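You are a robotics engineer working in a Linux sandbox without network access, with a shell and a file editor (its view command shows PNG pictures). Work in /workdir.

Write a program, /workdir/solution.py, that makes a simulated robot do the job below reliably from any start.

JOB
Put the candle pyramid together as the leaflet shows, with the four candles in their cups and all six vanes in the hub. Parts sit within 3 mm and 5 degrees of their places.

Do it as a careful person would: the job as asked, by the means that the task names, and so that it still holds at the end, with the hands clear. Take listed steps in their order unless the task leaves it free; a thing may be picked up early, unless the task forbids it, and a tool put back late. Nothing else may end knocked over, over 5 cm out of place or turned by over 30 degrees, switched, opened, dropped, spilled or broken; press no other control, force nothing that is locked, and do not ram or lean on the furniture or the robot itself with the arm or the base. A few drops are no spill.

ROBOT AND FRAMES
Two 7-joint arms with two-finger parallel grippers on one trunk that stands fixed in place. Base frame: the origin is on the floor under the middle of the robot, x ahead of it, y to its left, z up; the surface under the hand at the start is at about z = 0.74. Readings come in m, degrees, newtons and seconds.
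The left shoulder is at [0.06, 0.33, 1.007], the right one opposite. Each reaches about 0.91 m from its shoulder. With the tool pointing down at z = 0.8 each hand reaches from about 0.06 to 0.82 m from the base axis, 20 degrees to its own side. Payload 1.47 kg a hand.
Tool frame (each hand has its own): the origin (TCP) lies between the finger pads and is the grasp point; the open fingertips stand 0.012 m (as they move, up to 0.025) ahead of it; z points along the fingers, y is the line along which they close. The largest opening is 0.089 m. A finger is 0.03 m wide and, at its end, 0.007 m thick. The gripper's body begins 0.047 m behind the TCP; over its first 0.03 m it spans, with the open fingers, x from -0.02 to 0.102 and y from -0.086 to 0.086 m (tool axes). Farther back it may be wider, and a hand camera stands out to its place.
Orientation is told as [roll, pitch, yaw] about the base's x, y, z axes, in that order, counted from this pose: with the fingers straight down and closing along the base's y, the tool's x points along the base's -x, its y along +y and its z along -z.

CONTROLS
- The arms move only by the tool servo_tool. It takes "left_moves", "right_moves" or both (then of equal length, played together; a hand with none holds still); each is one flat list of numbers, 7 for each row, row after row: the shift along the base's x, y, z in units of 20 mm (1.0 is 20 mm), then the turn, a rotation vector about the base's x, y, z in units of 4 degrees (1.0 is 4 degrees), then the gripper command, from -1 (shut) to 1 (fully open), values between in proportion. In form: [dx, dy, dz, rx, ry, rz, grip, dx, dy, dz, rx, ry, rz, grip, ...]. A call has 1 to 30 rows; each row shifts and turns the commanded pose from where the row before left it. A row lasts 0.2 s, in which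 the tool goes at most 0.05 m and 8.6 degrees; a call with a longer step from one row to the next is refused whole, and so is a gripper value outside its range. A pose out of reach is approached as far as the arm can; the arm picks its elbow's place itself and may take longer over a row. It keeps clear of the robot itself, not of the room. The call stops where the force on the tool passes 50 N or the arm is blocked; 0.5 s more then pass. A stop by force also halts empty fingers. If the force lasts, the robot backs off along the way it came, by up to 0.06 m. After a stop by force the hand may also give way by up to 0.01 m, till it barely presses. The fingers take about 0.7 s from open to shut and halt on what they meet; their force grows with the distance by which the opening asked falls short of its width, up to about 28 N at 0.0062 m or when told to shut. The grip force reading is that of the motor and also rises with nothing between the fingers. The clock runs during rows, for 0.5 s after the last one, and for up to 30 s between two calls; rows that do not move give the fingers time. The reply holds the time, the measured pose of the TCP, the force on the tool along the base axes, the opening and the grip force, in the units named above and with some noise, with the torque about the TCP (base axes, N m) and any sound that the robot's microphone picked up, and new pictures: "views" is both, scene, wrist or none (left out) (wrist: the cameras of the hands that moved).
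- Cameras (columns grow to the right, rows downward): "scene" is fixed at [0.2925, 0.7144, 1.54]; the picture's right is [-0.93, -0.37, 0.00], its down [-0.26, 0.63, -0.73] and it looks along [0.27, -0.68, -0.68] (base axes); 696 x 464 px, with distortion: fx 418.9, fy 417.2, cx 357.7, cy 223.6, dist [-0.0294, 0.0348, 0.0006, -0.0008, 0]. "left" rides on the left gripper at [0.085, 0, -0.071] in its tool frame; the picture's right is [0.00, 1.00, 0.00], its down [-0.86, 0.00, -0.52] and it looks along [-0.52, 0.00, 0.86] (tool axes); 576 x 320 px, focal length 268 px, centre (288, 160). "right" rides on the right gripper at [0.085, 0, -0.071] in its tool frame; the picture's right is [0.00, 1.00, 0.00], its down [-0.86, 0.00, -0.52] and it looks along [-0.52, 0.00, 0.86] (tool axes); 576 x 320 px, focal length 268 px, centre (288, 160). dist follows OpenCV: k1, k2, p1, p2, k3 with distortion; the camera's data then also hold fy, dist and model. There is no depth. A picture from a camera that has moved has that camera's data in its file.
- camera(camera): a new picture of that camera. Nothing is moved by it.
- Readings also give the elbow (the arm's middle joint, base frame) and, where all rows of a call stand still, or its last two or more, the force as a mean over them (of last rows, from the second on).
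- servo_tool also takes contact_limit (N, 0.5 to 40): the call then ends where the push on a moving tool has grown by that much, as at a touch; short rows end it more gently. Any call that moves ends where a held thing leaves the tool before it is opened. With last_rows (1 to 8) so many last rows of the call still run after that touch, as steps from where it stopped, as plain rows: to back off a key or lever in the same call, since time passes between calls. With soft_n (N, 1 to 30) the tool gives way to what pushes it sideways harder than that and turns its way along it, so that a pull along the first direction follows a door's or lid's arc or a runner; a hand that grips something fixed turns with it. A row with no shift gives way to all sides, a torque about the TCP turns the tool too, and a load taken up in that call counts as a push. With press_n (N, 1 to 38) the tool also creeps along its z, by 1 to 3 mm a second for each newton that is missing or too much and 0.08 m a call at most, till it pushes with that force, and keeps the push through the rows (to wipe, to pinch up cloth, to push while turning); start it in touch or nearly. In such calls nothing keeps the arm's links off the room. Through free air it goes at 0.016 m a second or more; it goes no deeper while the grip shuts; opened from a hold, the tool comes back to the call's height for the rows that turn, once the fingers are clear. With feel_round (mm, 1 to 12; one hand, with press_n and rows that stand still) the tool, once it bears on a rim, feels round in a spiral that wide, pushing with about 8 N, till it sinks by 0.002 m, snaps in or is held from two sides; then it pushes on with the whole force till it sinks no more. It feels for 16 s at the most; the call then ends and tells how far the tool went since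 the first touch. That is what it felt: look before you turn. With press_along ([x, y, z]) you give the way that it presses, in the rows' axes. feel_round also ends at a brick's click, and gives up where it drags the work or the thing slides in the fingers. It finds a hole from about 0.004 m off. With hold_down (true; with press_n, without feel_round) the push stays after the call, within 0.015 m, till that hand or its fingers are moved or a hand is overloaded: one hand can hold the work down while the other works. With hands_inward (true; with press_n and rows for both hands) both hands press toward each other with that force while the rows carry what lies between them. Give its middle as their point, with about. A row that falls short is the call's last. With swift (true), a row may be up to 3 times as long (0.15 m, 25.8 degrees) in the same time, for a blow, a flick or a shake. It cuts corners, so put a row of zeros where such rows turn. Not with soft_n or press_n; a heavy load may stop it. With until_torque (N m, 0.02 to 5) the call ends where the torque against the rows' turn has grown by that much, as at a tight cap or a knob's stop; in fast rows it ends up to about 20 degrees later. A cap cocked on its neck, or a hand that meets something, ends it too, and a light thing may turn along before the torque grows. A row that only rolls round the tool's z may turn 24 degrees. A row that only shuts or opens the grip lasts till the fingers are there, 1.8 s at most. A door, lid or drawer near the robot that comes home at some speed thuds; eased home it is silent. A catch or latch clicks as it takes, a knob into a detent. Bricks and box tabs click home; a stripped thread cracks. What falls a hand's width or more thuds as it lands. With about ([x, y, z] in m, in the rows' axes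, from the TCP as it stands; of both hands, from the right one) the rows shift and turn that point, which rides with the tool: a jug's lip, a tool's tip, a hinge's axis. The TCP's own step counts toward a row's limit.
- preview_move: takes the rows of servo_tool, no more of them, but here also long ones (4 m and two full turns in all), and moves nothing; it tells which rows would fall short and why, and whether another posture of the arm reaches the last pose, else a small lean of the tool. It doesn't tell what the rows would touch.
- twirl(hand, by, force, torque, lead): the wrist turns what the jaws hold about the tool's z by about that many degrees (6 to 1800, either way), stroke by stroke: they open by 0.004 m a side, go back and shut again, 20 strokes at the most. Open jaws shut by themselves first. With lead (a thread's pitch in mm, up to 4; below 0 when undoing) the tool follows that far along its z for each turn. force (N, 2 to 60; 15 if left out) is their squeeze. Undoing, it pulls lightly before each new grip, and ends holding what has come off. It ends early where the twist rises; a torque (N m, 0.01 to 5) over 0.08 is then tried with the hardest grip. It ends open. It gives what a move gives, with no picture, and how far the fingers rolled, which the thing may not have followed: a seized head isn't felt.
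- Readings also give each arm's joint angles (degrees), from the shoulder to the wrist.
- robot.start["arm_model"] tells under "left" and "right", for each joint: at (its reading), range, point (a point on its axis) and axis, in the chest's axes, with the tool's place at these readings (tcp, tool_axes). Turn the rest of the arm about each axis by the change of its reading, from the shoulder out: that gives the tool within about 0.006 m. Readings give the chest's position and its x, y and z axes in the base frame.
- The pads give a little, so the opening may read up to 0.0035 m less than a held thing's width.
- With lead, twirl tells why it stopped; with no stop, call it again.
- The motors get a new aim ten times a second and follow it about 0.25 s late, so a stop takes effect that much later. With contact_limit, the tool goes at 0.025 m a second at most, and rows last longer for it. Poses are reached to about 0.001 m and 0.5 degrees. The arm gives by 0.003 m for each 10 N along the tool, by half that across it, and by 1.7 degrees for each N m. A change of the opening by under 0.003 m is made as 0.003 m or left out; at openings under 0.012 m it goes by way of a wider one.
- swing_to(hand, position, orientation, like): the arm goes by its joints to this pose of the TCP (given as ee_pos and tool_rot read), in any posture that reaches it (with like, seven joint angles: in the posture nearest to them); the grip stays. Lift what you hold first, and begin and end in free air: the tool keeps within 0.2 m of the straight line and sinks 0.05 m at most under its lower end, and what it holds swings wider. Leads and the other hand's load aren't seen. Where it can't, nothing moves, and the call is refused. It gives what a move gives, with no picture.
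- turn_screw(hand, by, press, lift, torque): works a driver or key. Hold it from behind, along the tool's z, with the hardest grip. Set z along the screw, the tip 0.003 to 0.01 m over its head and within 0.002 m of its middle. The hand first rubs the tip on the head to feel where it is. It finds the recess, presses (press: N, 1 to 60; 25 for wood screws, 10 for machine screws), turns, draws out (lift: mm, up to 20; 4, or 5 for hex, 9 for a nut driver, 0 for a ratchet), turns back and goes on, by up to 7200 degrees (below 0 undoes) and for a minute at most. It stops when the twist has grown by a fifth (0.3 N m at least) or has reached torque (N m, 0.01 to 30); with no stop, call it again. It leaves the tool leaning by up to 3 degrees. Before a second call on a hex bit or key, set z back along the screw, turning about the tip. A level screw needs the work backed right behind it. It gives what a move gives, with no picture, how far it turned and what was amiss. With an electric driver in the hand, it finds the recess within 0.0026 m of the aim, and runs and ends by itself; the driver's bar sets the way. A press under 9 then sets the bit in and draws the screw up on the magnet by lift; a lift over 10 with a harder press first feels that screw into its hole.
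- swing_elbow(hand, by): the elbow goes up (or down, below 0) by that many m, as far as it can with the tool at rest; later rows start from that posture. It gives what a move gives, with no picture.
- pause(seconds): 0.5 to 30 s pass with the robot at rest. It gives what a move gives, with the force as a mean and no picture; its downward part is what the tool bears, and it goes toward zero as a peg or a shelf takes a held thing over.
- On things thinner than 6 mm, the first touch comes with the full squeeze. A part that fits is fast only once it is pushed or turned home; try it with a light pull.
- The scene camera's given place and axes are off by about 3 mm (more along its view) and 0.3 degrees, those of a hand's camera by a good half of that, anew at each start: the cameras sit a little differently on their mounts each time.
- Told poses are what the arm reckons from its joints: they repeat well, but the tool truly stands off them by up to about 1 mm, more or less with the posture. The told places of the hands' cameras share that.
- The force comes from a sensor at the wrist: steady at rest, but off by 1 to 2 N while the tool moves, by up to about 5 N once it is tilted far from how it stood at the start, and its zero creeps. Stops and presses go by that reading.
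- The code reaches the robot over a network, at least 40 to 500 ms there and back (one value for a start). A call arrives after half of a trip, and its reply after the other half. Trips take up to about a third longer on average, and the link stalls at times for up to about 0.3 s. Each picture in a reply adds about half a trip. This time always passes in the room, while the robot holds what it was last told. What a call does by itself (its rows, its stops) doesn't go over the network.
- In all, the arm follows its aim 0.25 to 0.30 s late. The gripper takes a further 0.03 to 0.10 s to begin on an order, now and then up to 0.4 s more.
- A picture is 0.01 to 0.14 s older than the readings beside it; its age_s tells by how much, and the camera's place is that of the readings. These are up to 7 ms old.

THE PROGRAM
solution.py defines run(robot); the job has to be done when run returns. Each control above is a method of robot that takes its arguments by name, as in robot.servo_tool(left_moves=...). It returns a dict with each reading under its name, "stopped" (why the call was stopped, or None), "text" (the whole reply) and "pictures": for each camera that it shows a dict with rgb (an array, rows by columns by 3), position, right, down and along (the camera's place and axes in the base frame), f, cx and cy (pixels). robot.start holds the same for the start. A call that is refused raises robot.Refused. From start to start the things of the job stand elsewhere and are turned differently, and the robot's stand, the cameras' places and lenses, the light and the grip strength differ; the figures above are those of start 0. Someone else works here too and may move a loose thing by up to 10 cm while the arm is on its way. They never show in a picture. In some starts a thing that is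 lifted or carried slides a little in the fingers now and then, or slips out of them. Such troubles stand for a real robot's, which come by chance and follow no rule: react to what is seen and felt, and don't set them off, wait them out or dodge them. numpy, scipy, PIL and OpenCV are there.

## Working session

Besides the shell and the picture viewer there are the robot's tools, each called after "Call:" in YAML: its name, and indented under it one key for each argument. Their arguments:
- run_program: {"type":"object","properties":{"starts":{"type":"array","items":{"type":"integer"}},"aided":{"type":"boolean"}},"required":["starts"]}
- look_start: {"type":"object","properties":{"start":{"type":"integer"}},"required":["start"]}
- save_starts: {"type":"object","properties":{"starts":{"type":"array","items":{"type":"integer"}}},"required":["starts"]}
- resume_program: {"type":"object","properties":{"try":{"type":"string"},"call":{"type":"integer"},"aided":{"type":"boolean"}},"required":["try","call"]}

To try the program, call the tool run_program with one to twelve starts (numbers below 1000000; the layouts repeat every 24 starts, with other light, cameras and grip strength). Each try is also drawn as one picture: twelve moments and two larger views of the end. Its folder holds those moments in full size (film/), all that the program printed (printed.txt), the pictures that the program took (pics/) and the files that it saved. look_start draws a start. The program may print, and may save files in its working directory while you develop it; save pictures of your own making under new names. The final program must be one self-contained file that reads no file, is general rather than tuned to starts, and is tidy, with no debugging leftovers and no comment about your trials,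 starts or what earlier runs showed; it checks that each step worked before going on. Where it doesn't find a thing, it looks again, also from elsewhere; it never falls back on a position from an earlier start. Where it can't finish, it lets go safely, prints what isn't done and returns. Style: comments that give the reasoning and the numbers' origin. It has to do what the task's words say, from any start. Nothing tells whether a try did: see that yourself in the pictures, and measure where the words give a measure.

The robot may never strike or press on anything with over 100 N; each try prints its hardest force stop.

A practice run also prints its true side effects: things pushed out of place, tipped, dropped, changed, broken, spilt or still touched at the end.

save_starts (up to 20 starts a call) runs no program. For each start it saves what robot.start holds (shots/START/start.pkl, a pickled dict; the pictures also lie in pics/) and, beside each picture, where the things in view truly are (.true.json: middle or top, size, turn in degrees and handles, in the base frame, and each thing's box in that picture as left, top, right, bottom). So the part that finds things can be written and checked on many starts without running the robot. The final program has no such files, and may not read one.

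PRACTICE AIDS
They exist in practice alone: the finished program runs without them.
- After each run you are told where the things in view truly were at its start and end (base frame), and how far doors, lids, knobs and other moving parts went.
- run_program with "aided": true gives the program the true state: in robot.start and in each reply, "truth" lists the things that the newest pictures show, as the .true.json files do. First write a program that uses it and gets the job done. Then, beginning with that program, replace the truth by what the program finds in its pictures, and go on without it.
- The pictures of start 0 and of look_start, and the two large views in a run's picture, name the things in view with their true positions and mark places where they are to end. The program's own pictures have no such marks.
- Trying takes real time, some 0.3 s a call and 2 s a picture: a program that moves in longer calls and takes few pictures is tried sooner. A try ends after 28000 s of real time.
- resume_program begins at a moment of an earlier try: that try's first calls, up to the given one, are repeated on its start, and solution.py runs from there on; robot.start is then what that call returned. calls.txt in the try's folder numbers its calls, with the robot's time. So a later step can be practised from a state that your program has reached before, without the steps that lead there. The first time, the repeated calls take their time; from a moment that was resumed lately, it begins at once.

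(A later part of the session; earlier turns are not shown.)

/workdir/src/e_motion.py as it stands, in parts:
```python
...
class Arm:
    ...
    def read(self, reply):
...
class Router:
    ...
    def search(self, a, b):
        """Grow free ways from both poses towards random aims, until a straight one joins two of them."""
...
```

```bash
cd /workdir && cat src/d_search.py
```

```text
# ---------------------------------------------------------------------------
# Finding things. Every picture votes on which colour each small cell of space
# has; a part's colours are slid through those votes, and its edges then fitted.
# ---------------------------------------------------------------------------

def lying(roll, pitch, height):
    return shift(z=height * MM) @ turn("y", pitch) @ turn("x", roll)


# How a loose thing lies firmly on the mat (on a face of its convex hull that has its
# centre of mass above it), and how it may also stand, in a holder or just balanced.
FLAT = lying(0, 0, 0)
DROOP = lying(0, 3.4, 0.5)  # a vane's blade pulls it over as far as its slot lets it
RACKED = shift(z=HOLDER_TOP * MM) @ DROOP
FIRM = {"turntable": [lying(0, 27.5, 0.6), lying(0, 105.3, 58.5)],
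        "tree": [FLAT, lying(0, 102, 25.5)],
        "pillar": [lying(0, 90, 9)],
        "candle": [FLAT, lying(0, 90, 7)],
        "bar": [FLAT, lying(90, 0, 11.8)],
        "vane": [lying(-80, -6, 6.7), lying(90, -8, 7.1), lying(-32, 13, 14.7), lying(152, 4, 19.3)]}
STANDING = {"turntable": [lying(0, 0, 6), FLAT], "pillar": [FLAT], "candle": [lying(0, 0, 6)],
            "vane": [lying(0, 3.4, 16)]}
RESTS = {kind: STANDING.get(kind, []) + FIRM.get(kind, [FLAT]) for kind in SHAPES}
HOLDERS = {"rack": "vane", "pillar block": "pillar", "candle block": "candle", "rest": "turntable"}
# Pillars and vanes have the colour of their holders, so their seats are checked one by one.
SEATS = {"pillar block": [shift(x * MM, 0, 6 * MM) for x in (-25, 25)],
         "rack": [shift(*at[:2] * MM) @ RACKED for at in RACK_SLOTS]}
ROUND = ("turntable", "tree", "pillar", "candle")  # these look the same when turned about their axis


def fill(views, part, blockers=()):
    """How much of a part has its colour in the pictures; two thirds if none of it can be seen."""
    points, colours, weights = pattern(part.kind, 0)
    points = carry(part.pose, points[weights > 0])
    wanted = np.array([COLOURS.index(colour) for colour in colours[weights > 0]])
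    right = seen = 0
    for view in views:
        visible = view.sees(points, blockers)
        found = view.labels[tuple(view.project(points[visible]).round().astype(int).T[::-1])]
        right, seen = right + np.sum(found == wanted[visible]), seen + np.count_nonzero(found)
    return (right + 2) / (seen + 3)


def clashes(part, known):
    """Whether a find is a known thing over again, or a part sunk into one that has no hole for it."""
    points = carry(part.pose, part.shape.surface[0][:200])
    for other in known:
        if other.kind == part.kind and np.linalg.norm(other.middle - part.middle) < 0.012:
            return True
        in_hole = tilt(part.pose) < 25 and {**HOLDERS, "hub": "vane"}.get(other.kind) == part.kind
        depth = -other.shape.solids[0].distance(carry(inverse(other.pose), points)).min()
        if part.kind in STEPS and other.kind != "leaflet" and not in_hole and depth > 0.006:  # each may be 3 mm off
            return True
    return False


class Votes:
    """What the pictures say about the cells over the table, as far as the arms reach."""
    origin, pitch, size = np.array([0.2, -0.8, TABLE]), 0.004, (213, 400, 39)

    def __init__(self, views):
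        self.views = views
        self.labels = [view.labels for view in views]
        self.claimed = [np.zeros(labels.shape, bool) for labels in self.labels]
        self.seen = self.gather([labels > 0 for labels in self.labels])

    def gather(self, images, levels=size[2]):
        """For each cell, the sum of what these images, one for each view, hold at its pixel."""
        layers = np.zeros((levels, *self.size[:2]), np.float32)
        for view, image in zip(self.views, map(np.float32, images)):
            x, y, z, corner = (view.projection @ frame(self.origin, self.pitch * np.eye(3))).T
            for level, layer in enumerate(layers):
                layer += cv2.warpPerspective(image, np.c_[y, x, corner + level * z], layer.shape[::-1],
                                             flags=cv2.INTER_NEAREST | cv2.WARP_INVERSE_MAP)
        return np.ascontiguousarray(layers.transpose(1, 2, 0))

    def worths(self, colour, if_claimed):
        """Each pixel's vote for this colour. Another colour may be something in front, but bare mat behind a
        cell shows that it is empty. The right colour says little where a known thing already accounts for it."""
        worth = np.float32([{colour: 1.0, "unseen": 0.0}.get(name, -1.5 if name == "mat" else -0.5) for name in COLOURS])
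        return (np.where(claimed, np.minimum(worth[labels], if_claimed), worth[labels])
                for labels, claimed in zip(self.labels, self.claimed))

    def share(self, colour):
        """1 where all pictures agree on the colour."""
        return np.clip(self.gather(self.worths(colour, 0.35)) / np.maximum(self.seen, 1.5), 0, 1)

    def claim(self, part):
        """Mark the pixels that a known thing accounts for. The leaflet has all colours but that of the vanes before it."""
        for colour in {solid.colour for solid in part.shape.solids} - {None} or [None]:
            solids = [solid for solid in part.shape.solids if solid.colour == colour]
            for view, labels, claimed in zip(self.views, self.labels, self.claimed):
                border = int(view.focal * 0.003 / np.linalg.norm(part.middle - view.eye)) + 1
                own = labels == COLOURS.index(colour) if colour else labels != COLOURS.index("light")
                claimed |= view.silhouette(solids, part.pose, border) & own

    def nearest_views(self, part, blockers):
        """The four closest and clearest pictures of a part. All are from one hand, as the arms' readings differ a little."""
        points = carry(part.pose, part.shape.surface[0][:12])
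        views = sorted((view for view in self.views if view.covers(view.project(part.middle))),
                       key=lambda view: np.linalg.norm(view.eye - part.middle) - 0.3 * view.sees(points, blockers).mean())
        return [view for view in views if view.arm is views[0].arm][:4]

    def largest(self, mask):
        """The x and y of the cells in the largest patch of a map."""
        patches, _ = ndimage.label(mask)
        largest = np.argmax(np.bincount(patches.ravel(), minlength=2)[1:]) + 1
        return np.float32(self.origin[:2] + self.pitch * np.argwhere(patches == largest))

    def mat_corners(self):
        on_mat = self.largest(self.share("mat")[:, :, 0] > 0.6)
        return on_mat.min(axis=0), on_mat.max(axis=0)

    def leaflet(self):
        """It is the largest white patch on the mat, once its printed pictures are closed over."""
        white = ndimage.binary_closing(self.share("white")[:, :, 0] > 0.38, iterations=3)
        patch = self.largest(ndimage.binary_opening(white, np.ones((9, 9))))
        if len(patch) * self.pitch ** 2 < 0.04:
            return None
        middle, _, angle = cv2.minAreaRect(patch / MM)
        facing = turn("z", (angle + 45) % 90 - 45)
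        return Part("leaflet", shift(*np.array(middle) * MM, TABLE) @ facing @ shift(x=-LEAFLET_DEPTH / 2 * MM))

    def seated(self, holder, known):
        """The parts that stand in a holder's seats."""
        kind, seats = HOLDERS[holder.kind], SEATS[holder.kind]
        away = holder.pose @ turn("z", 0 if holder.pose[0, 0] > 0 else 180)  # the blades point away from the robot
        found, blockers = [], [(part.shape, part.pose) for part in known]
        for pose in (away @ seat for seat in seats):
            if any(part.kind == kind and gap(part.pose, pose) < 0.01 for part in known):
                continue
            fit = fit_pose(SHAPES[kind], pose, self.nearest_views(Part(kind, pose), blockers),
                           spread((1.5, 1.5, 0.5), 1.5), pose, blockers, reach=3)
            dbg("      seat", kind, "%.2f %.2f" % (fit.support, fill(self.views, Part(kind, fit.pose))), fmt(inverse(pose) @ fit.pose))  #D
            if fit.support > 0.4 and fill(self.views, Part(kind, fit.pose)) > 0.9:
                found.append(Part(kind, fit.pose))
        return found

    def claim_beyond(self, low, high):
        """The tables next to the mat have their own colours and clutter."""
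        for view, claimed in zip(self.views, self.claimed):
            ground = view.onto(np.indices(claimed.shape)[::-1].transpose(1, 2, 0), TABLE)[..., :2]
            claimed |= np.any((ground < low + 0.005) | (ground > high - 0.005), axis=-1)


@functools.lru_cache(maxsize=None)
def pattern(kind, rest_index):
    """Points that have a colour (weight above 0) or, just beside the thing, don't have it."""
    shape, rest, random = SHAPES[kind], RESTS[kind][rest_index], np.random.default_rng(0)
    points, colours, body = [], [], []
    for solid in shape.solids:
        inside = random.uniform(solid.low, solid.high, (30000, 3))
        inside = inside[solid.distance(inside) < 0]
        inside = inside[carry(rest, inside)[:, 2] < 0.15]
        if solid.colour:
            chosen = list(inside[:24 if points else 72])  # the first solid is the main one
            points, colours = points + chosen, colours + [solid.colour] * len(chosen)
            body.append(carry(rest, inside[:4000]))
    body = np.vstack(body)
    angles = random.uniform(0, 2 * np.pi, (8, len(body)))
    beside = (body + 0.008 * np.stack([np.cos(angles), np.sin(angles), 0 * angles], axis=-1)).reshape(-1, 3)
    beside = beside[KDTree(body[:, :2]).query(beside[:, :2])[0] > 0.006]
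    beside = carry(inverse(rest), random.permutation(beside)[:96])
    weights = np.r_[np.full(len(points), 1 / len(points)), np.full(len(beside), -1 / len(beside))]
    return np.vstack([points, beside]), np.array(colours + colours[:1] * len(beside)), weights


@dataclass
class Match:
    """A thing as it was found, and how well the pictures show its edges and its colours there (up to 1 each)."""
    part: Part = None
    edges: float = 0.0
    colours: float = 0.0

    @property
    def quality(self):
        return self.edges + self.colours


class Search:
    """The hunt for one kind of thing in a set of votes."""

    def __init__(self, votes, kind):
        self.votes, self.kind, self.shape = votes, kind, SHAPES[kind]
        self.shares = {colour: votes.share(colour) for colour in {solid.colour for solid in self.shape.solids} - {None}}

    def upright(self, index):
        return tilt(RESTS[self.kind][index]) < 1

    def freedom(self, index):
        """How far the thing may be from a guess, as a motion about its middle in the base's axes.
        Vanes may lean on other things and a tipped turntable on its figures; the rest lie level."""
        level = spread((4, 4, 0.2), (0.05, 0.05, 4))
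        return level if self.upright(index) else {"vane": spread(3, 6), "turntable": spread((4, 4, 2), 3)}.get(self.kind, level)

    def scores(self, index, poses):
        """The match in colour, up to 1, of each pose."""
        points, colours, weights = pattern(self.kind, index)
        cells = (np.array([carry(pose, points) for pose in poses]) - self.votes.origin) / self.votes.pitch
        cells[..., 2] = np.maximum(cells[..., 2], 0)
        return sum(ndimage.map_coordinates(self.shares[colour], cells[:, colours == colour].transpose(2, 0, 1), order=1)
                   @ weights[colours == colour] for colour in set(colours))

    def guesses(self):
        """Guesses (score, way of lying, pose), the best first: a few places for each heading."""
        found, pitch, size = [], self.votes.pitch, self.votes.size
        for index, rest in enumerate(RESTS[self.kind]):
            points, colours, weights = pattern(self.kind, index)
            anchor = carry(rest, points[:72].mean(axis=0))
            layer = self.shares[colours[0]][:, :, round(anchor[2] / pitch)]
            spots = np.argwhere(ndimage.maximum_filter(layer, 3) > 0.55)
            spots = spots[::1 + len(spots) // 4000]
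            flat = np.ravel_multi_index((*spots.T, 0), size)
            upright_round = self.kind in (*ROUND, "hub") and tilt(rest) < 1
            for angle in range(0, 60 if upright_round else 360, 6) if len(spots) else []:
                pose = turn("z", angle) @ frame(-anchor * (1, 1, 0)) @ rest
                offsets = np.round(carry(pose, points) / pitch).astype(int) @ (size[1] * size[2], size[2], 1)
                scores = sum(self.shares[colour].take(flat[:, None] + offsets[colours == colour], mode="clip")
                             @ weights[colours == colour] for colour in set(colours))
                for _ in range(3):
                    spot = spots[scores.argmax()]
                    found.append((scores.max(), index, frame(self.votes.origin) @ shift(*spot * pitch) @ pose))
                    scores[np.linalg.norm(spots - spot, axis=1) * pitch < 0.03] = 0
        return sorted(found, key=lambda guess: -guess[0])

    def climb(self, index, pose):
        """Improve a guess by trying small changes to it."""
        random = np.random.default_rng(0)
        for size in np.geomspace(1, 0.15, 12):
            middle = frame(carry(pose, self.shape.middle))
            steps = random.normal(size=(50, 6)) * self.freedom(index) * size * (np.arange(50) > 0)[:, None]
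            poses = [middle @ nudge(step) @ inverse(middle) @ pose for step in steps]
            pose = poses[self.scores(index, poses).argmax()]
        return pose

    def best(self, known, tries=12):
        """The best match that isn't one of the known things."""
        blockers = [(part.shape, part.pose) for part in known]
        taken = [part.middle for part in known if part.kind == self.kind]
        matches, tried = [Match()], []
        for score, index, pose in self.guesses():
            if len(tried) == tries or score < 0.15 or score + 1.1 < max(match.quality for match in matches):
                break
            middle = carry(pose, self.shape.middle)
            turns = [abs(heading(pose @ inverse(other))) for way, at, other in tried
                     if way == index and np.linalg.norm(at - middle) < 0.02]
            if any(np.linalg.norm(at - middle) < 0.012 for at in taken) \
                    or len(turns) >= self.headings(index) or min(turns, default=180) < 10:
                continue
            tried.append((index, middle, pose))
            pose = self.climb(index, pose)
            views = self.votes.nearest_views(Part(self.kind, pose), blockers)
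            fit = fit_pose(self.shape, pose, views, self.freedom(index), frame(middle), blockers, reach=4)
            if len(fit.shown) > 30 and not clashes(Part(self.kind, fit.pose), known):
                matches.append(Match(Part(self.kind, fit.pose), fit.support, self.scores(index, [fit.pose])[0]))
                dbg("      try", self.kind, index, "%.2f %.2f %.2f" % (score, matches[-1].colours, fit.support), middle.round(3), round(heading(fit.pose)), round(tilt(fit.pose)))  #D
        return max(matches, key=lambda match: match.quality)

    def headings(self, index):
        """How many headings are worth a try at one place: colours don't show the hub's slots."""
        return 4 if self.kind == "hub" else 1 if self.upright(index) and self.kind in ROUND else 2


class FallenSearch:
    """The hunt for a part that has fallen onto or against something, and may lie at any height and slant.
    Random poses are bred to cover its colour where no known thing accounts for that; its edges then decide."""

    def __init__(self, votes, kind):
        self.votes, self.kind, self.shape = votes, kind, SHAPES[kind]
        colour = self.shape.solids[0].colour
        self.worths = [cv2.GaussianBlur(worth, (0, 0), 1) for worth in votes.worths(colour, 0)]
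        points, normals = strewn([solid for solid in self.shape.solids if solid.colour == colour], 150)
        outer = self.shape.distance(points + MM * normals, np.full(len(points), MM)) > 0
        self.centre = points[outer].mean(axis=0)
        self.points, self.normals = points[outer] - self.centre, normals[outer]

    def scores(self, places, turns):
        """The worth of the pixels that the part covers, for each place of its centre and turn about it."""
        axes = turns.as_matrix().transpose(0, 2, 1)
        points, normals, total = self.points @ axes + places[:, None], self.normals @ axes, np.zeros(len(places))
        for view, worth in zip(self.votes.views, self.worths):
            shown = view.covers(view.project(places))
            values = ndimage.map_coordinates(worth, view.project(points[shown]).transpose(2, 0, 1)[::-1], order=1)
            facing = np.abs(np.einsum("nkd,nd->nk", normals[shown], unit(places[shown] - view.eye)))
            total[shown] += np.mean(facing * np.where(points[shown, :, 2] > TABLE - 0.002, values, -1.5), axis=1)
        return total

    def guesses(self, count=3000):
        """Poses, the best first. They start where the colour has the most votes, up to the pyramid's top."""
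        random = np.random.default_rng(len(self.votes.views))
        tally = self.votes.gather(self.worths, levels=72)
        cells = np.argwhere(tally >= 0.5 * tally.max())
        places = self.votes.origin + self.votes.pitch * random.choice(cells, count)
        turns, scores = Rotation.random(count, random_state=random), np.full(count, -np.inf)
        for size in np.geomspace(1, 0.1, 200):
            steps = random.normal(size=(len(places), 6)) * spread(6, 25) * size * (random.random((len(places), 6)) < 0.5)
            new_places, new_turns = places + steps[:, :3], turns * Rotation.from_rotvec(steps[:, 3:])
            new_scores = self.scores(new_places, new_turns)
            better = np.arange(len(places)) + len(places) * (new_scores > scores)
            scores = np.r_[scores, new_scores]
            kept = better[np.argsort(-scores[better])[:max(40, int(0.9 * len(places)))]]
            places, turns, scores = np.r_[places, new_places][kept], Rotation.concatenate([turns, new_turns])[kept], scores[kept]
        return [frame(place, axes) @ frame(-self.centre) for place, axes in zip(places, turns.as_matrix())]

    def best(self, known, tries=4):
        """The best match that isn't one of the known things. Colours hardly tell which way round it lies."""
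        blockers = [(part.shape, part.pose) for part in known]
        main = self.shape.solids[0].corners
        flips = [frame(main.mean(axis=0)) @ nudge(np.r_[0, 0, 0, np.pi * axis]) @ frame(-main.mean(axis=0))
                 for axis in (0 * UP, *np.linalg.svd(main - main.mean(axis=0))[2])]
        distinct, matches = [], [(0.0, Match())]
        for pose in self.guesses():
            if all(cdist(carry(pose, main), carry(other, main)).min(axis=1).max() > 0.008 for other in distinct):
                distinct.append(pose)
        for pose in (pose @ flip for pose in distinct[:tries] for flip in flips):
            views = self.votes.nearest_views(Part(self.kind, pose), blockers)
            for reach in (10, 6):
                fit = fit_pose(self.shape, pose, views, spread(4, 8), frame(carry(pose, self.centre)), blockers, reach)
                pose = fit.pose
            part = Part(self.kind, pose)
            dbg("      fallen", self.kind, "%.2f %.2f" % (fill(views, part, blockers), fit.support), len(fit.shown), part.middle.round(3), round(heading(fit.pose)), round(tilt(fit.pose)))  #D
            if over_mat(part) > -0.003 and fill(views, part, blockers) > 0.7 and not clashes(part, known):
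                # Counted are the edges that show beyond chance, so that nothing is gained by hiding in another thing.
                matches.append(((fit.support - 0.3) * len(fit.shown), Match(part, fit.support)))
        return max(matches, key=lambda pair: pair[0])[1]


def wick_first(views, candle):
    """From afar a candle's outline is much the same both ways round, but its wick shows as a bright speck."""
    def speck(view, pose):
        specks = ndimage.maximum_filter(ndimage.white_tophat(np.float32(view.rgb[..., 2]), 5), 3)
        return ndimage.map_coordinates(specks, view.project(carry(pose, [(0, 0, 72.5 * MM)])).T[::-1], order=1)[0]

    ways = candle.pose, candle.pose @ shift(z=68 * MM) @ turn("x", 180)
    dbg("   wick", [[round(float(speck(view, pose))) for view in views] for pose in ways])  #D
    return Part("candle", max(ways, key=lambda pose: sum(speck(view, pose) for view in views)))


KIT = {"base": 1, "hub": 1, "turntable": 1, "tree": 1, "bar": 1, "candle": 4, "vane": 6, "pillar": 2}


def take_stock(votes, known):
    """Add what the votes show to the known things. Light wood comes last: first the
    holders with what stands in them, so that only loose pieces are left over."""
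    def add(part):
        if part.kind == "candle" and tilt(part.pose) > 25:
            part = wick_first(votes.views, part)
        votes.claim(part)
        known.append(part)

    def hunt(kinds, least):
        for kind in kinds:
            while sum(part.kind == kind for part in known) < KIT.get(kind, 1):
                match = Search(votes, kind).best(known)
                dbg("   found", kind, "%.2f edges %.2f" % (match.quality, match.edges), match.part and match.part.middle.round(3))  #D
                # A true match mostly shows two thirds of its edges; a false one with so much freedom, under half.
                fallen = FallenSearch(votes, kind).best(known) if kind in STEPS and match.edges < 0.6 else Match()
                if fallen.part: dbg("   FALLEN", kind, "%.2f" % fallen.edges, fallen.part.middle.round(3), round(tilt(fallen.part.pose)))  #D
                if fallen.edges > max(match.edges + 0.1, 0.53 * least):
                    add(fallen.part)
                elif match.quality > least:
                    add(match.part)
                else:
                    break

    for part in known:
        votes.claim(part)
    # A match earns up to 1 for its colours and 1 for its edges. Half of that is asked for; less in the rare
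    # colours, where nothing else is like it. One block is much like another, so the clear ones come first.
    hunt(("base", "hub", "turntable", "bar", "candle"), 0.9)
    hunt(("tree",), 0.65)
    hunt(HOLDERS, 1.25)
    hunt(HOLDERS, 1.05)
    for holder in [part for part in known if part.kind in SEATS]:
        for part in votes.seated(holder, known):
            add(part)
    hunt(("vane", "pillar"), 1.0)
```

```bash
cd /workdir && for r in runs/056_start8016 runs/056_start8017 runs/057_start8016 runs/058_start8017; do echo == $r; cat $r/printed.txt | tail -8; grep -h "VIEWPOINTS\|TROUBLE\|SEATED" $r/log.txt; done; echo; grep -h "SEATED pillar" runs/0[3-5]*/log.txt | awk '{print substr($NF,1,4)}' | sort | uniq -c | tr '\n' ' '; echo; sed -n 170,357p src/f_plan.py
```

```text
== runs/056_start8016
Not done; still to be put in: 4 x candle, 1 x hub, 6 x vane.
   VIEWPOINTS 30 (0.18, 0.23, 0.3) turntable
   SEATED turntable [0.0, 0.1, -0.2, -0.1, 0.1, 0.0] 0.8079137
   VIEWPOINTS 69 (0.18, 0.23, 0.3) tree
   SEATED tree [0.0, 0.2, -0.3, -0.2, 0.1, 0.0] 0.79188544
   VIEWPOINTS 40 (0.18, 0.23, 0.3) pillar
   SEATED pillar [0.2, 0.1, -0.9, 0.0, -0.2, 0.0] 0.75307834
   VIEWPOINTS 23 (0.18, 0.23, 0.3) pillar
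   SEATED pillar [0.1, 0.3, -0.8, 0.2, 0.1, 0.0] 0.7444512
   VIEWPOINTS 102 (0.18, 0.23, 0.3) bar
   SEATED bar [0.2, 0.0, -1.5, 0.1, 0.0, 0.0] 0.885468
== runs/056_start8017
Not done; still to be put in: 4 x candle, 1 x hub, 6 x vane.
   VIEWPOINTS 65 (0.18, 0.23, 0.3) turntable
   SEATED turntable [0.0, 0.0, -0.3, 0.1, 0.0, 0.0] 0.7132982
   VIEWPOINTS 24 (0.18, 0.23, 0.3) tree
   SEATED tree [-0.1, 0.5, -0.1, 0.2, -0.3, 0.0] 0.77566594
   VIEWPOINTS 25 (0.18, 0.23, 0.3) pillar
   SEATED pillar [0.1, -0.1, -1.0, 0.1, 0.1, 0.0] 0.6821755
   VIEWPOINTS 40 (0.18, 0.23, 0.3) pillar
   SEATED pillar [0.1, 0.1, -0.7, 0.0, 0.0, 0.0] 0.66323256
   VIEWPOINTS 49 (0.18, 0.23, 0.3) bar
   SEATED bar [0.0, -0.2, -1.1, -0.1, 0.0, -0.1] 0.87831354
== runs/057_start8016
[('left_ee_pos', [0.3093, 0.53, 1.0976]), ('left_tool_rot', [0.1, -0.2, -140.0]), ('left_gripper_width', 0.0889), ('left_elbow', [-0.047, 0.307, 1.2841]), ('right_ee_pos', [0.528, -0.0954, 1.0714]), ('right_tool_rot', [0.6, -44.9, -68.2]), ('right_gripper_width', 0.0315), ('right_elbow', [0.1649, -0.2369, 1.269])] True
== runs/058_start8017
[('left_ee_pos', [0.3094, 0.5299, 1.0965]), ('left_tool_rot', [-0.1, 0.0, -139.9]), ('left_gripper_width', 0.0889), ('left_elbow', [-0.051, 0.3111, 1.283]), ('right_ee_pos', [0.5445, -0.0716, 1.0381]), ('right_tool_rot', [0.3, -15.1, -88.0]), ('right_gripper_width', 0.0242), ('right_elbow', [0.2139, -0.278, 1.256])] True

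      1 0.26       1 0.27       1 0.32       1 0.41       1 0.45       2 0.63       1 0.64       2 0.66       5 0.68       6 0.69       5 0.70       5 0.71       4 0.72       9 0.73       7 0.74       7 0.75       3 0.76       6 0.78       5 0.79       1 0.80       3 0.81       1 0.82 
            open_ones = np.isfinite(prices) & (openings == opening)[:, None]
            if open_ones.any():
                price = rig.cost(arm, stage[open_ones], opening, ignore=[part],
                                 other_tool=(rig.other(arm).rest, FULL_OPENING))
                prices[open_ones] = np.maximum(prices[open_ones], price)
    return prices + 3 * rig.times_failed(arm, tools)


def seat_costs(rig, arm, part, seats, choices):
    """Costs by grip, seat and spin."""
    poses = np.concatenate([seat.pose @ spins(part.kind) for seat in seats])
    prices = station_costs(rig, arm, part, poses, choices, seats[0].depth + HOVER, releasing=True)
    return prices.reshape(len(choices), len(seats), -1)


def ranked(prices):
    """The indices of the finite prices, the cheapest first."""
    order = np.argsort(prices, axis=None, kind="stable")[:np.isfinite(prices).sum()]
    return list(zip(*np.unravel_index(order, prices.shape)))


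def hands_apart(first, second):
    """The spare room between two open hands on one part, the second also on its way in."""
    a, b = hand_spheres(round(first.opening, 3)), hand_spheres(round(second.opening, 3))
    need = (a[:, 3] + a[:, 4])[:, None] + b[:, 3] + b[:, 4]
    return min((cdist(carry(first.tool @ shift(z=-out), a[:, :3]), carry(second.tool @ shift(z=-back), b[:, :3]))
                - need).min() for out, back in ((0, 0), (0, 0.025), (0.025, 0)))


def meetings(rig, part, giver, first, second):
    """Poses of the part at which one hand can pass it to the other, the best first. They are low, and
    away from the pyramid and the mat's near edge, so that a part that slips does no harm and stays in reach."""
    taker, base = rig.other(giver), rig.one("base").pose[:2, 3]
    spots = np.array(list(itertools.product((0.3, 0.38, 0.46, 0.54), np.arange(-0.24, 0.25, 0.08), (0.92, 1.0, 1.1))))
    spots = spots[np.linalg.norm(spots[:, :2] - base, axis=1) > 0.17]
    turns = Rotation.random(300, random_state=0).as_matrix()
    poses = np.tile(np.eye(4), (len(spots) * len(turns), 1, 1))
    poses[:, :3, 3], poses[:, :3, :3] = np.repeat(spots, len(turns), axis=0), np.tile(turns, (len(spots), 1, 1))
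    poses = poses @ frame(-part.shape.middle)
    pairs = ((giver, first), (taker, second))
    for arm, grip in pairs:  # the fingers point down or level, never back at their own shoulder
        along = (poses @ grip.tool)[:, :3, 2]
        poses = poses[(along[:, 2] < 0.1) & (along[:, 1] * arm.side < 0.3) & (along[:, 0] > -0.4)]
    from_edge = (poses @ frame(part.shape.middle))[:, 0, 3] - rig.mat[0][0]
    prices = 4 * (poses[:, 2, 3] - 0.9 + np.maximum(0.18 - from_edge, 0))
    for arm, grip in pairs:
        for back in (0, STAND_OFF):
            strain = arm.posture(poses @ grip.tool @ shift(z=-back)).strain
            prices += np.where(strain < 0.85, strain ** 2, np.inf)
    wanted = min(0.015, hands_apart(first, second) - 0.001)
    for (index,) in ranked(prices)[:100]:
        pose = poses[index]
        if all(rig.room(arm, np.array([pose @ grip.tool, pose @ grip.tool @ shift(z=-STAND_OFF)]), grip.opening,
                        ignore=[part], other_tool=(pose @ theirs.tool, theirs.opening)).min() > wanted
               for (arm, grip), (_, theirs) in (pairs, pairs[::-1])):
            yield pose


def mat_poses(rig, part, grip):
    """Poses in which the part would lie firmly on a free spot of the mat, away from its
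    edges. Of those that look the same, the one is taken that has the hand uppermost."""
    rests = [min(rest @ symmetries(part.kind), key=lambda pose: (pose @ grip.tool)[2, 2]) for rest in FIRM.get(part.kind, [FLAT])]
    poses = np.array([shift(x, y, TABLE) @ turn("z", angle) @ frame(-carry(rest, part.shape.middle) * (1, 1, 0)) @ rest
                      for x in np.arange(max(0.32, rig.mat[0][0] + 0.08), 0.7, 0.07) for y in np.arange(-0.4, 0.41, 0.08)
                      for rest in rests for angle in range(0, 360, 30)])
    points = np.array([carry(pose, part_spheres(part.kind)) for pose in poses])
    spare = np.full(points.shape[:2], np.inf)
    for other in rig.parts:
        if other is not part:
            local = carry(inverse(other.pose), points.reshape(-1, 3))
            spare = np.minimum(spare, other.shape.distance(local, np.full(len(local), 0.03)).reshape(spare.shape))
    return poses[spare.min(axis=1) > 0.025]


@dataclass
class Plan:
    price: float
    part: Part
    arm: Arm
    grip: Grip
    second: Grip = None  # the other hand's grip, if the part is passed on
    stop: np.ndarray = None  # its pose on the mat, if it is first laid down somewhere handier


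class Planner:
    """Ways to bring a part to one of the free seats for its kind."""
    PASSING, LAYING_DOWN = 2.5, 4.0  # the prices of these detours

    def __init__(self, rig, part, seats):
        """Without seats, every grip that a part can be seated with is taken to work."""
        self.rig, self.kind = rig, part.kind
        finals = [grip for grip in grips(part.kind) if grip.release]
        self.placing = {arm: dict(zip(finals, seat_costs(rig, arm, part, seats, finals).min(axis=(1, 2))
                                      if seats else np.zeros(len(finals)))) for arm in rig.arms}

    def takes(self, part, pose, rough=False):
        """(price, arm, grip, turn) for each way of taking the part up from this pose, the best first."""
        choices, turns = (rough_grips(self.rig, part), [np.eye(4)]) if rough else (grips(self.kind), symmetries(self.kind))
        found = []
        for arm in self.rig.arms:
            prices = station_costs(self.rig, arm, part, pose @ turns, choices, LIFT)
            found += [(prices[g, t] + choices[g].price, arm, choices[g], turns[t]) for g, t in ranked(prices)]
        return sorted(found, key=lambda take: take[0])

    def direct(self, part, takes):
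        return [Plan(price + self.placing[arm].get(grip, np.inf), part, arm, grip.spun(spin))
                for price, arm, grip, spin in takes]

    def passed(self, part, takes, under):
        """The best plan with a handover that costs less than `under`, in a list."""
        options = []
        for price, arm, grip, spin in takes[:60]:
            seconds = sorted(((cost + second.price, second) for second, cost in self.placing[self.rig.other(arm)].items()),
                             key=lambda pair: pair[0])
            options += [Plan(price + cost + self.PASSING, part, arm, grip.spun(spin), second.spun(other_spin))
                        for cost, second in seconds[:12] if price + cost + self.PASSING < under
                        for other_spin in spins(self.kind)[::1 + len(spins(self.kind)) // 8]]
        roomy = (plan for plan in sorted(options, key=lambda plan: plan.price)[:3000]
                 if hands_apart(plan.grip, plan.second) > 0.003)
        workable = (plan for plan in itertools.islice(roomy, 25)
                    if next(meetings(self.rig, part, plan.arm, plan.grip, plan.second), None) is not None)
        return list(itertools.islice(workable, 1))

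    def from_pose(self, part, pose, under=np.inf):
        """The takes at this pose, and the plans that need no stop on the mat."""
        takes = self.takes(part, pose)
        found = self.direct(part, takes)
        return takes, found + self.passed(part, takes, min([under] + [plan.price for plan in found]))

    def stops(self, part, takes):
        """(arm, grip, poses on the mat, their prices) for a sample of these takes.
        A grip that would have the hand under the part on every spot is left out."""
        for price, arm, grip, spin in takes[:150:min(6, 1 + len(takes) // 6)]:
            grip = grip.spun(spin)
            poses = mat_poses(self.rig, part, grip)
            putting = station_costs(self.rig, arm, part, shift(z=0.002) @ poses, [grip], LIFT)[0]
            if np.isfinite(putting).any():
                yield arm, grip, poses, putting + price + self.LAYING_DOWN

    def laid_down(self, part, takes, under):
        """A plan with a stop on the mat that costs less than `under`, in a list."""
        random, found = np.random.default_rng(len(self.rig.failures)), []
        for arm, grip, poses, putting in itertools.islice(self.stops(part, takes), 3):
            # The easiest spots are much alike, so chance spreads the ones that are tried.
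            for (index,) in ranked(putting + random.uniform(0, 3, len(poses)))[:12]:
                if putting[index] < under:
                    onward = self.from_pose(part, poses[index], under - putting[index])[1]
                    total = putting[index] + min((plan.price for plan in onward), default=np.inf)
                    if total < under:
                        under, found = total, [Plan(total, part, arm, grip, stop=poses[index])]
        return found

    def plans(self, parts):
        """The best few plans for any of these parts. Detours are looked at when nothing is easy."""
        found, takes = [], {}

        def cheapest():
            return min((plan.price for plan in found), default=np.inf)

        for part in parts:
            takes[part], more = self.from_pose(part, part.pose, cheapest())
            found += more
        for part in parts:
            if cheapest() > 7:
                rough = self.takes(part, part.pose, rough=True)
                ways = sorted(takes[part] + rough, key=lambda take: take[0])
                found += self.passed(part, rough, cheapest())
                found += self.laid_down(part, ways, cheapest())
        return sorted((plan for plan in found if plan.price < np.inf), key=lambda plan: plan.price)[:12]


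def early_move(rig, part):
    """A plan that lays a part somewhere handier, if the finished pyramid would stand in its way."""
    planner, pyramid = Planner(rig, part, []), Part("pyramid", rig.one("base").pose)

    def ways():
        found = planner.takes(part, part.pose)
        if not found or found[0][0] > 5:
            found = sorted(found + planner.takes(part, part.pose, rough=True), key=lambda take: take[0])
        return found

    now = ways()
    rig.parts.append(pyramid)
    later = ways()
    hindered = now and (not later or later[0][0] > now[0][0] + 3)
    found = planner.laid_down(part, now, np.inf) if hindered else []
    rig.parts.remove(pyramid)
    return foundgrep: runs/057_start8016/log.txt: No such file or directory
grep: runs/058_start8017/log.txt: No such file or directory
```

```bash
cd /workdir && grep -n "CLEARLY_SHOWN =" src/*.py; python3 - <<'E'
import re,glob
for f in sorted(glob.glob('runs/0[2-5]*/log.txt')):
    L=open(f).read().split('\n'); out=[]; seated=0
    for i,l in enumerate(L):
        m=re.match(r'CHECKPOINT \d+ seated (\d+)',l)
        if m: seated=int(m.group(1))
        m=re.match(r'\s+fit \d+ views \[(.*?)\]',l)
        if m and m.group(1).count(',')>=2 and L[i+1].strip().startswith('base') and not re.match(r'\s{7}\w+\s+sup',L[i+2]):
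            t=L[i+1].split(); T=re.search(r'T (\[.*?\])',L[i+1])
            out.append((seated,t[2],re.search(r'fill (\S+)',L[i+1]).group(1),T and T.group(1)))
    if out: print(f[5:-8],out[:4])
E
```

```text
src/c_vision.py:9:CLEARLY_SHOWN = 0.4
020_start12 [(0, '0.68', '0.83', '[-1.2, 0.6, 0.0]')]
020_start13 [(1, '0.71', '0.78', '[-0.1, -0.6, -0.8]'), (8, '0.71', '0.85', '[0.1, -0.4, -0.6]'), (8, '0.71', '0.76', '[-0.1, -0.7, -0.4]'), (8, '0.71', '0.79', '[-0.1, -0.3, -0.5]')]
020_start17 [(12, '0.65', '0.83', '[-0.3, -0.6, -0.1]')]
020_start2 [(1, '0.62', '0.79', '[0.7, -0.8, -0.1]'), (1, '0.62', '0.80', '[0.7, -0.8, -0.2]')]
020_start6 [(0, '0.71', '0.81', '[0.0, -0.2, -0.3]')]
020_start9 [(8, '0.74', '0.83', '[-1.3, -1.2, -0.8]'), (8, '0.73', '0.78', '[-1.2, -0.6, -0.7]'), (8, '0.73', '0.78', '[-1.0, -0.9, -0.7]'), (15, '0.73', '0.86', '[-0.9, -1.0, -0.5]')]
021_start10 [(14, '0.75', '0.84', '[-0.2, -0.8, -0.4]')]
021_start13 [(15, '0.77', '0.86', '[0.0, 0.2, -0.5]')]
021_start17 [(15, '0.66', '0.86', '[-0.6, -0.3, -0.1]')]
021_start18 [(0, '0.67', '0.82', '[0.9, -0.1, -0.3]'), (15, '0.67', '0.88', '[1.0, 0.5, -0.6]')]
021_start8 [(0, '0.68', '0.82', '[-0.6, 0.1, -0.4]'), (9, '0.68', '0.87', '[-0.3, 0.4, 0.0]'), (15, '0.68', '0.84', '[-0.8, 0.2, 0.0]'), (15, '0.68', '0.88', '[-0.6, 0.4, 0.2]')]
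022_start29 [(15, '0.74', '0.87', '[-0.7, -0.4, -0.1]'), (15, '0.71', '0.86', '[-0.8, -0.6, -0.2]'), (15, '0.74', '0.87', '[-0.6, -0.5, -0.4]'), (15, '0.73', '0.85', '[-1.0, -0.6, -0.2]')]
022_start31 [(0, '0.59', '0.84', '[-0.3, 1.3, -0.2]')]
022_start39 [(0, '0.68', '0.81', '[0.3, 0.0, -0.3]'), (0, '0.72', '0.77', '[-0.1, 0.0, -0.8]'), (0, '0.71', '0.80', '[-0.1, -0.0, -0.8]'), (1, '0.62', '0.79', '[0.4, -0.3, -0.6]')]
027_start11 [(9, '0.73', '0.93', '[-0.5, -0.3, -0.0]')]
027_start16 [(0, '0.63', '0.83', '[1.4, 0.0, 0.3]')]
027_start19 [(13, '0.73', '0.89', '[-0.7, 0.5, 0.3]'), (13, '0.74', '0.88', '[-0.6, 0.3, 0.0]')]
027_start21 [(1, '0.68', '0.77', '[0.2, -0.4, 0.7]'), (15, '0.71', '0.88', '[-0.1, -0.3, 0.3]')]
027_start22 [(0, '0.67', '0.81', '[0.1, -1.4, -0.7]'), (11, '0.71', '0.87', '[-0.3, -1.5, -0.7]'), (13, '0.73', '0.87', '[-0.0, -1.5, -0.7]')]
031_start48 [(0, '0.76', '0.76', '[0.9, 0.2, -0.2]'), (1, '0.69', '0.77', '[-1.4, -0.3, 0.3]'), (2, '0.69', '0.73', '[-1.0, 0.2, 0.1]'), (10, '0.73', '0.89', '[-0.8, 0.2, -0.2]')]
031_start49 [(3, '0.68', '0.73', '[-0.7, 0.3, 0.3]'), (4, '0.65', '0.72', None), (10, '0.71', '0.88', '[-0.8, 0.8, 0.1]'), (12, '0.69', '0.91', '[-0.6, 0.9, 0.1]')]
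031_start50 [(0, '0.15', '0.16', None), (0, '0.72', '0.74', '[0.1, -0.1, -2.2]'), (0, '0.69', '0.74', '[-0.1, -0.2, -2.3]'), (0, '0.72', '0.74', '[-0.1, -0.2, -2.3]')]
031_start51 [(2, '0.69', '0.79', '[-0.2, -0.4, 0.0]'), (7, '0.68', '0.82', '[0.3, -0.4, 0.2]'), (10, '0.71', '0.90', '[0.1, -0.4, 0.1]')]
031_start52 [(3, '0.66', '0.75', '[-1.7, -0.2, -0.0]'), (4, '0.62', '0.73', '[-1.8, -0.2, -0.1]'), (11, '0.71', '0.88', '[-1.2, -0.3, -0.0]')]
031_start53 [(2, '0.62', '0.80', '[-0.5, -0.4, -0.9]'), (3, '0.61', '0.78', '[-0.4, -0.3, -0.9]'), (5, '0.57', '0.77', '[-0.7, -0.1, -0.9]'), (6, '0.60', '0.76', '[-0.6, -0.2, -1.1]')]
031_start54 [(10, '0.76', '0.89', '[-1.1, 0.8, -0.3]'), (14, '0.73', '0.88', '[-0.9, 0.2, -0.4]'), (14, '0.71', '0.87', '[-0.6, 0.4, -0.5]'), (15, '0.71', '0.87', '[-0.8, 0.5, -0.7]')]
031_start55 [(4, '0.64', '0.71', '[-1.2, 0.8, 0.0]'), (6, '0.67', '0.71', '[-0.9, 0.5, -0.1]'), (8, '0.70', '0.81', '[-1.2, 0.7, -0.2]')]
035_start56 [(0, '0.66', '0.83', '[-0.3, -1.2, 0.1]'), (0, '0.65', '0.83', '[-0.3, -1.3, 0.2]'), (0, '0.66', '0.82', '[-0.5, -1.1, 0.1]'), (0, '0.67', '0.79', '[-0.3, -1.2, 0.2]')]
035_start57 [(0, '0.60', '0.86', '[-0.4, -0.8, 0.0]')]
035_start58 [(0, '0.68', '0.80', '[-0.8, 0.2, -0.2]'), (0, '0.68', '0.80', '[-0.7, -0.0, -0.2]'), (0, '0.68', '0.81', '[-1.0, 0.1, -0.2]'), (0, '0.68', '0.80', '[-0.8, 0.1, -0.3]')]
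035_start59 [(0, '0.67', '0.68', '[-0.2, -0.2, -0.8]'), (0, '0.71', '0.80', '[-0.1, 0.1, -1.0]'), (0, '0.71', '0.79', '[-0.1, -0.2, -0.8]'), (0, '0.71', '0.78', '[-0.5, -0.4, -1.0]')]
035_start60 [(0, '0.61', '0.84', '[-0.6, 0.8, 0.1]'), (0, '0.61', '0.84', '[-0.7, 0.8, 0.2]'), (0, '0.49', '0.68', '[-0.7, 0.8, -0.1]'), (0, '0.60', '0.86', '[-0.7, 0.8, 0.4]')]
035_start61 [(0, '0.74', '0.78', '[-1.1, -0.2, -1.3]')]
041_start3010 [(9, '0.73', '0.89', '[-0.7, -1.2, -0.1]'), (13, '0.74', '0.86', '[-0.7, -0.8, -0.1]'), (14, '0.73', '0.87', '[-0.4, -1.2, -0.3]')]
041_start3012 [(0, '0.73', '0.80', '[-1.6, 0.2, -0.8]')]
041_start3029 [(15, '0.76', '0.88', '[-0.6, 0.5, -0.2]')]
041_start3032 [(0, '0.61', '0.82', '[-0.6, 0.1, 0.1]'), (15, '0.64', '0.88', '[-0.7, 0.0, 0.2]')]
044_start5004 [(0, '0.14', '0.26', None)]
044_start5013 [(0, '0.74', '0.79', '[-0.1, 0.6, -0.1]'), (1, '0.72', '0.75', '[-0.2, 0.8, -0.2]'), (9, '0.74', '0.90', '[-0.2, 1.0, 0.1]')]
046_start5036 [(0, '0.71', '0.77', '[0.5, 0.8, -0.4]'), (1, '0.71', '0.78', '[0.4, 0.6, -0.3]')]
046_start5037 [(0, '0.73', '0.80', '[0.4, -0.4, -0.0]'), (15, '0.75', '0.87', '[0.6, 0.0, 0.2]')]
046_start5038 [(0, '0.72', '0.80', '[-0.4, 0.1, -0.0]'), (15, '0.74', '0.88', '[-0.4, 0.2, -0.1]'), (15, '0.74', '0.88', '[-0.2, -0.0, 0.0]')]
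046_start5040 [(15, '0.70', '0.86', '[0.5, 1.0, -0.0]')]
046_start5042 [(9, '0.79', '0.90', '[0.6, 0.2, -0.1]')]
046_start5044 [(15, '0.64', '0.87', '[-0.2, 0.1, -0.2]')]
054_start8100 [(0, '0.70', '0.84', '[-0.8, -0.2, -0.5]')]
054_start8110 [(0, '0.63', '0.83', '[0.7, -0.9, -0.4]')]
059_start8040 [(4, '0.24', '0.60', '[-6.7, -14.5, -0.8]'), (4, '0.27', '0.64', '[-5.0, -14.1, -1.5]'), (4, '0.26', '0.51', '[-2.5, -13.5, -0.4]'), (4, '0.42', '0.51', '[-1.0, 0.8, 0.6]')]
059_start8041 [(9, '0.77', '0.87', '[-1.0, 1.3, -0.3]'), (15, '0.69', '0.84', '[-0.7, 1.1, -0.4]'), (15, '0.73', '0.85', '[-0.6, 1.2, -0.2]')]
059_start8042 [(0, '0.63', '0.63', '[1.3, -0.7, 0.0]')]
```

```bash
cd /workdir && grep -n "TROUBLE\|try base\|base      sup\|CHECKPOINT" runs/059_start8040/log.txt | sed -n '/TROUBLE/,$p' | head -50 | cut -c1-170
```

```text
425:TROUBLE the base isn't where it was
426:CHECKPOINT 7 seated 4 t 416.8 cpu 62 rss 206
440:       base      sup 0.24 n2236 fill 0.60 d [1.1, 1.1, -0.3, 0.0, 0.0, 0.9] T [-6.7, -14.5, -0.8] tilt 0.0/0.0
441:      try base 0 0.39 0.41 0.21 [0.694 0.208 0.764] -36 0
442:      try base 0 0.34 0.39 0.24 [0.695 0.17  0.764] -55 0
443:      try base 0 0.34 0.34 0.23 [0.716 0.212 0.764] 4 0
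444:      try base 0 0.33 0.37 0.21 [0.694 0.157 0.764] -25 0
445:      try base 0 0.33 0.32 0.22 [0.725 0.155 0.764] 6 0
446:      try base 0 0.32 0.29 0.22 [0.733 0.163 0.764] -164 0
447:      try base 0 0.32 0.31 0.22 [0.609 0.129 0.764] -99 0
448:      try base 0 0.32 0.33 0.25 [0.72  0.224 0.764] -179 0
449:      try base 0 0.32 0.31 0.22 [0.607 0.127 0.764] 87 0
450:      try base 0 0.31 0.41 0.21 [0.694 0.215 0.764] -36 0
451:      try base 0 0.30 0.29 0.21 [0.629 0.119 0.764] 177 0
452:      try base 0 0.29 0.45 0.22 [0.702 0.151 0.764] 46 0
492:       base      sup 0.25 n 833 fill 0.43 d [-0.3, 0.4, -1.8, 0.0, -0.1, -0.4] T [-6.2, -14.2, -2.3] tilt 0.1/0.0
497:TROUBLE the base isn't where it was
498:CHECKPOINT 8 seated 4 t 475.2 cpu 66 rss 206
512:       base      sup 0.27 n2356 fill 0.64 d [-0.3, 1.2, -1.0, 0.0, 0.0, 0.6] T [-5.0, -14.1, -1.5] tilt 0.0/0.0
513:      try base 0 0.38 0.42 0.20 [0.694 0.212 0.764] -40 0
514:      try base 0 0.34 0.39 0.24 [0.695 0.17  0.764] -55 0
515:      try base 0 0.33 0.36 0.20 [0.694 0.157 0.764] -27 0
516:      try base 0 0.32 0.31 0.25 [0.725 0.155 0.764] 13 0
517:      try base 0 0.32 0.41 0.20 [0.694 0.215 0.764] -41 0
518:      try base 0 0.32 0.32 0.27 [0.716 0.212 0.764] 2 0
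519:      try base 0 0.32 0.31 0.21 [0.609 0.129 0.764] -99 0
520:      try base 0 0.32 0.31 0.21 [0.613 0.125 0.764] 87 0
521:      try base 0 0.32 0.31 0.20 [0.727 0.165 0.764] -179 0
522:      try base 0 0.31 0.32 0.27 [0.72  0.224 0.764] -178 0
523:      try base 0 0.30 0.29 0.21 [0.629 0.114 0.764] 179 0
524:      try base 0 0.29 0.41 0.23 [0.702 0.151 0.764] 45 0
565:CHECKPOINT 9 seated 4 t 535.9 cpu 70 rss 206
583:       base      sup 0.31 n 651 fill 0.64 d [-0.5, 1.2, -2.5, 0.0, 0.0, -0.4] T [-3.8, -13.7, -3.0] tilt 0.1/0.0
588:TROUBLE the base isn't where it was
589:CHECKPOINT 10 seated 4 t 583.0 cpu 72 rss 206
604:       base      sup 0.26 n1448 fill 0.51 d [-0.4, 1.3, 0.1, 0.0, 0.0, -0.1] T [-2.5, -13.5, -0.4] tilt 0.0/0.0
605:      try base 0 0.41 0.43 0.27 [ 0.54  -0.084  0.764] -1 0
606:      try base 0 0.37 0.36 0.36 [ 0.538 -0.083  0.764] -22 0
607:      try base 0 0.29 0.30 0.21 [0.771 0.231 0.764] -80 0
608:      try base 0 0.28 0.30 0.22 [0.769 0.233 0.764] -80 0
609:      try base 0 0.27 0.28 0.18 [0.596 0.144 0.764] -86 0
610:      try base 0 0.26 0.22 0.14 [ 0.611 -0.169  0.764] 82 0
611:      try base 0 0.25 0.28 0.18 [0.61  0.129 0.764] -86 0
612:      try base 0 0.25 0.21 0.19 [ 0.617 -0.005  0.764] 173 0
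613:      try base 0 0.24 0.24 0.16 [ 0.586 -0.157  0.764] 78 0
614:      try base 0 0.24 0.21 0.18 [ 0.537 -0.01   0.764] -149 0
615:      try base 0 0.24 0.24 0.14 [ 0.726 -0.234  0.764] 130 0
616:      try base 0 0.24 0.24 0.15 [ 0.714 -0.232  0.764] -32 0
645:       base      sup 0.39 n 867 fill 0.51 d [0.8, -0.6, -0.3, 0.0, -0.1, -0.1] T [-0.8, -0.4, -0.8] tilt 0.1/0.0
650:TROUBLE the base isn't where it was
```

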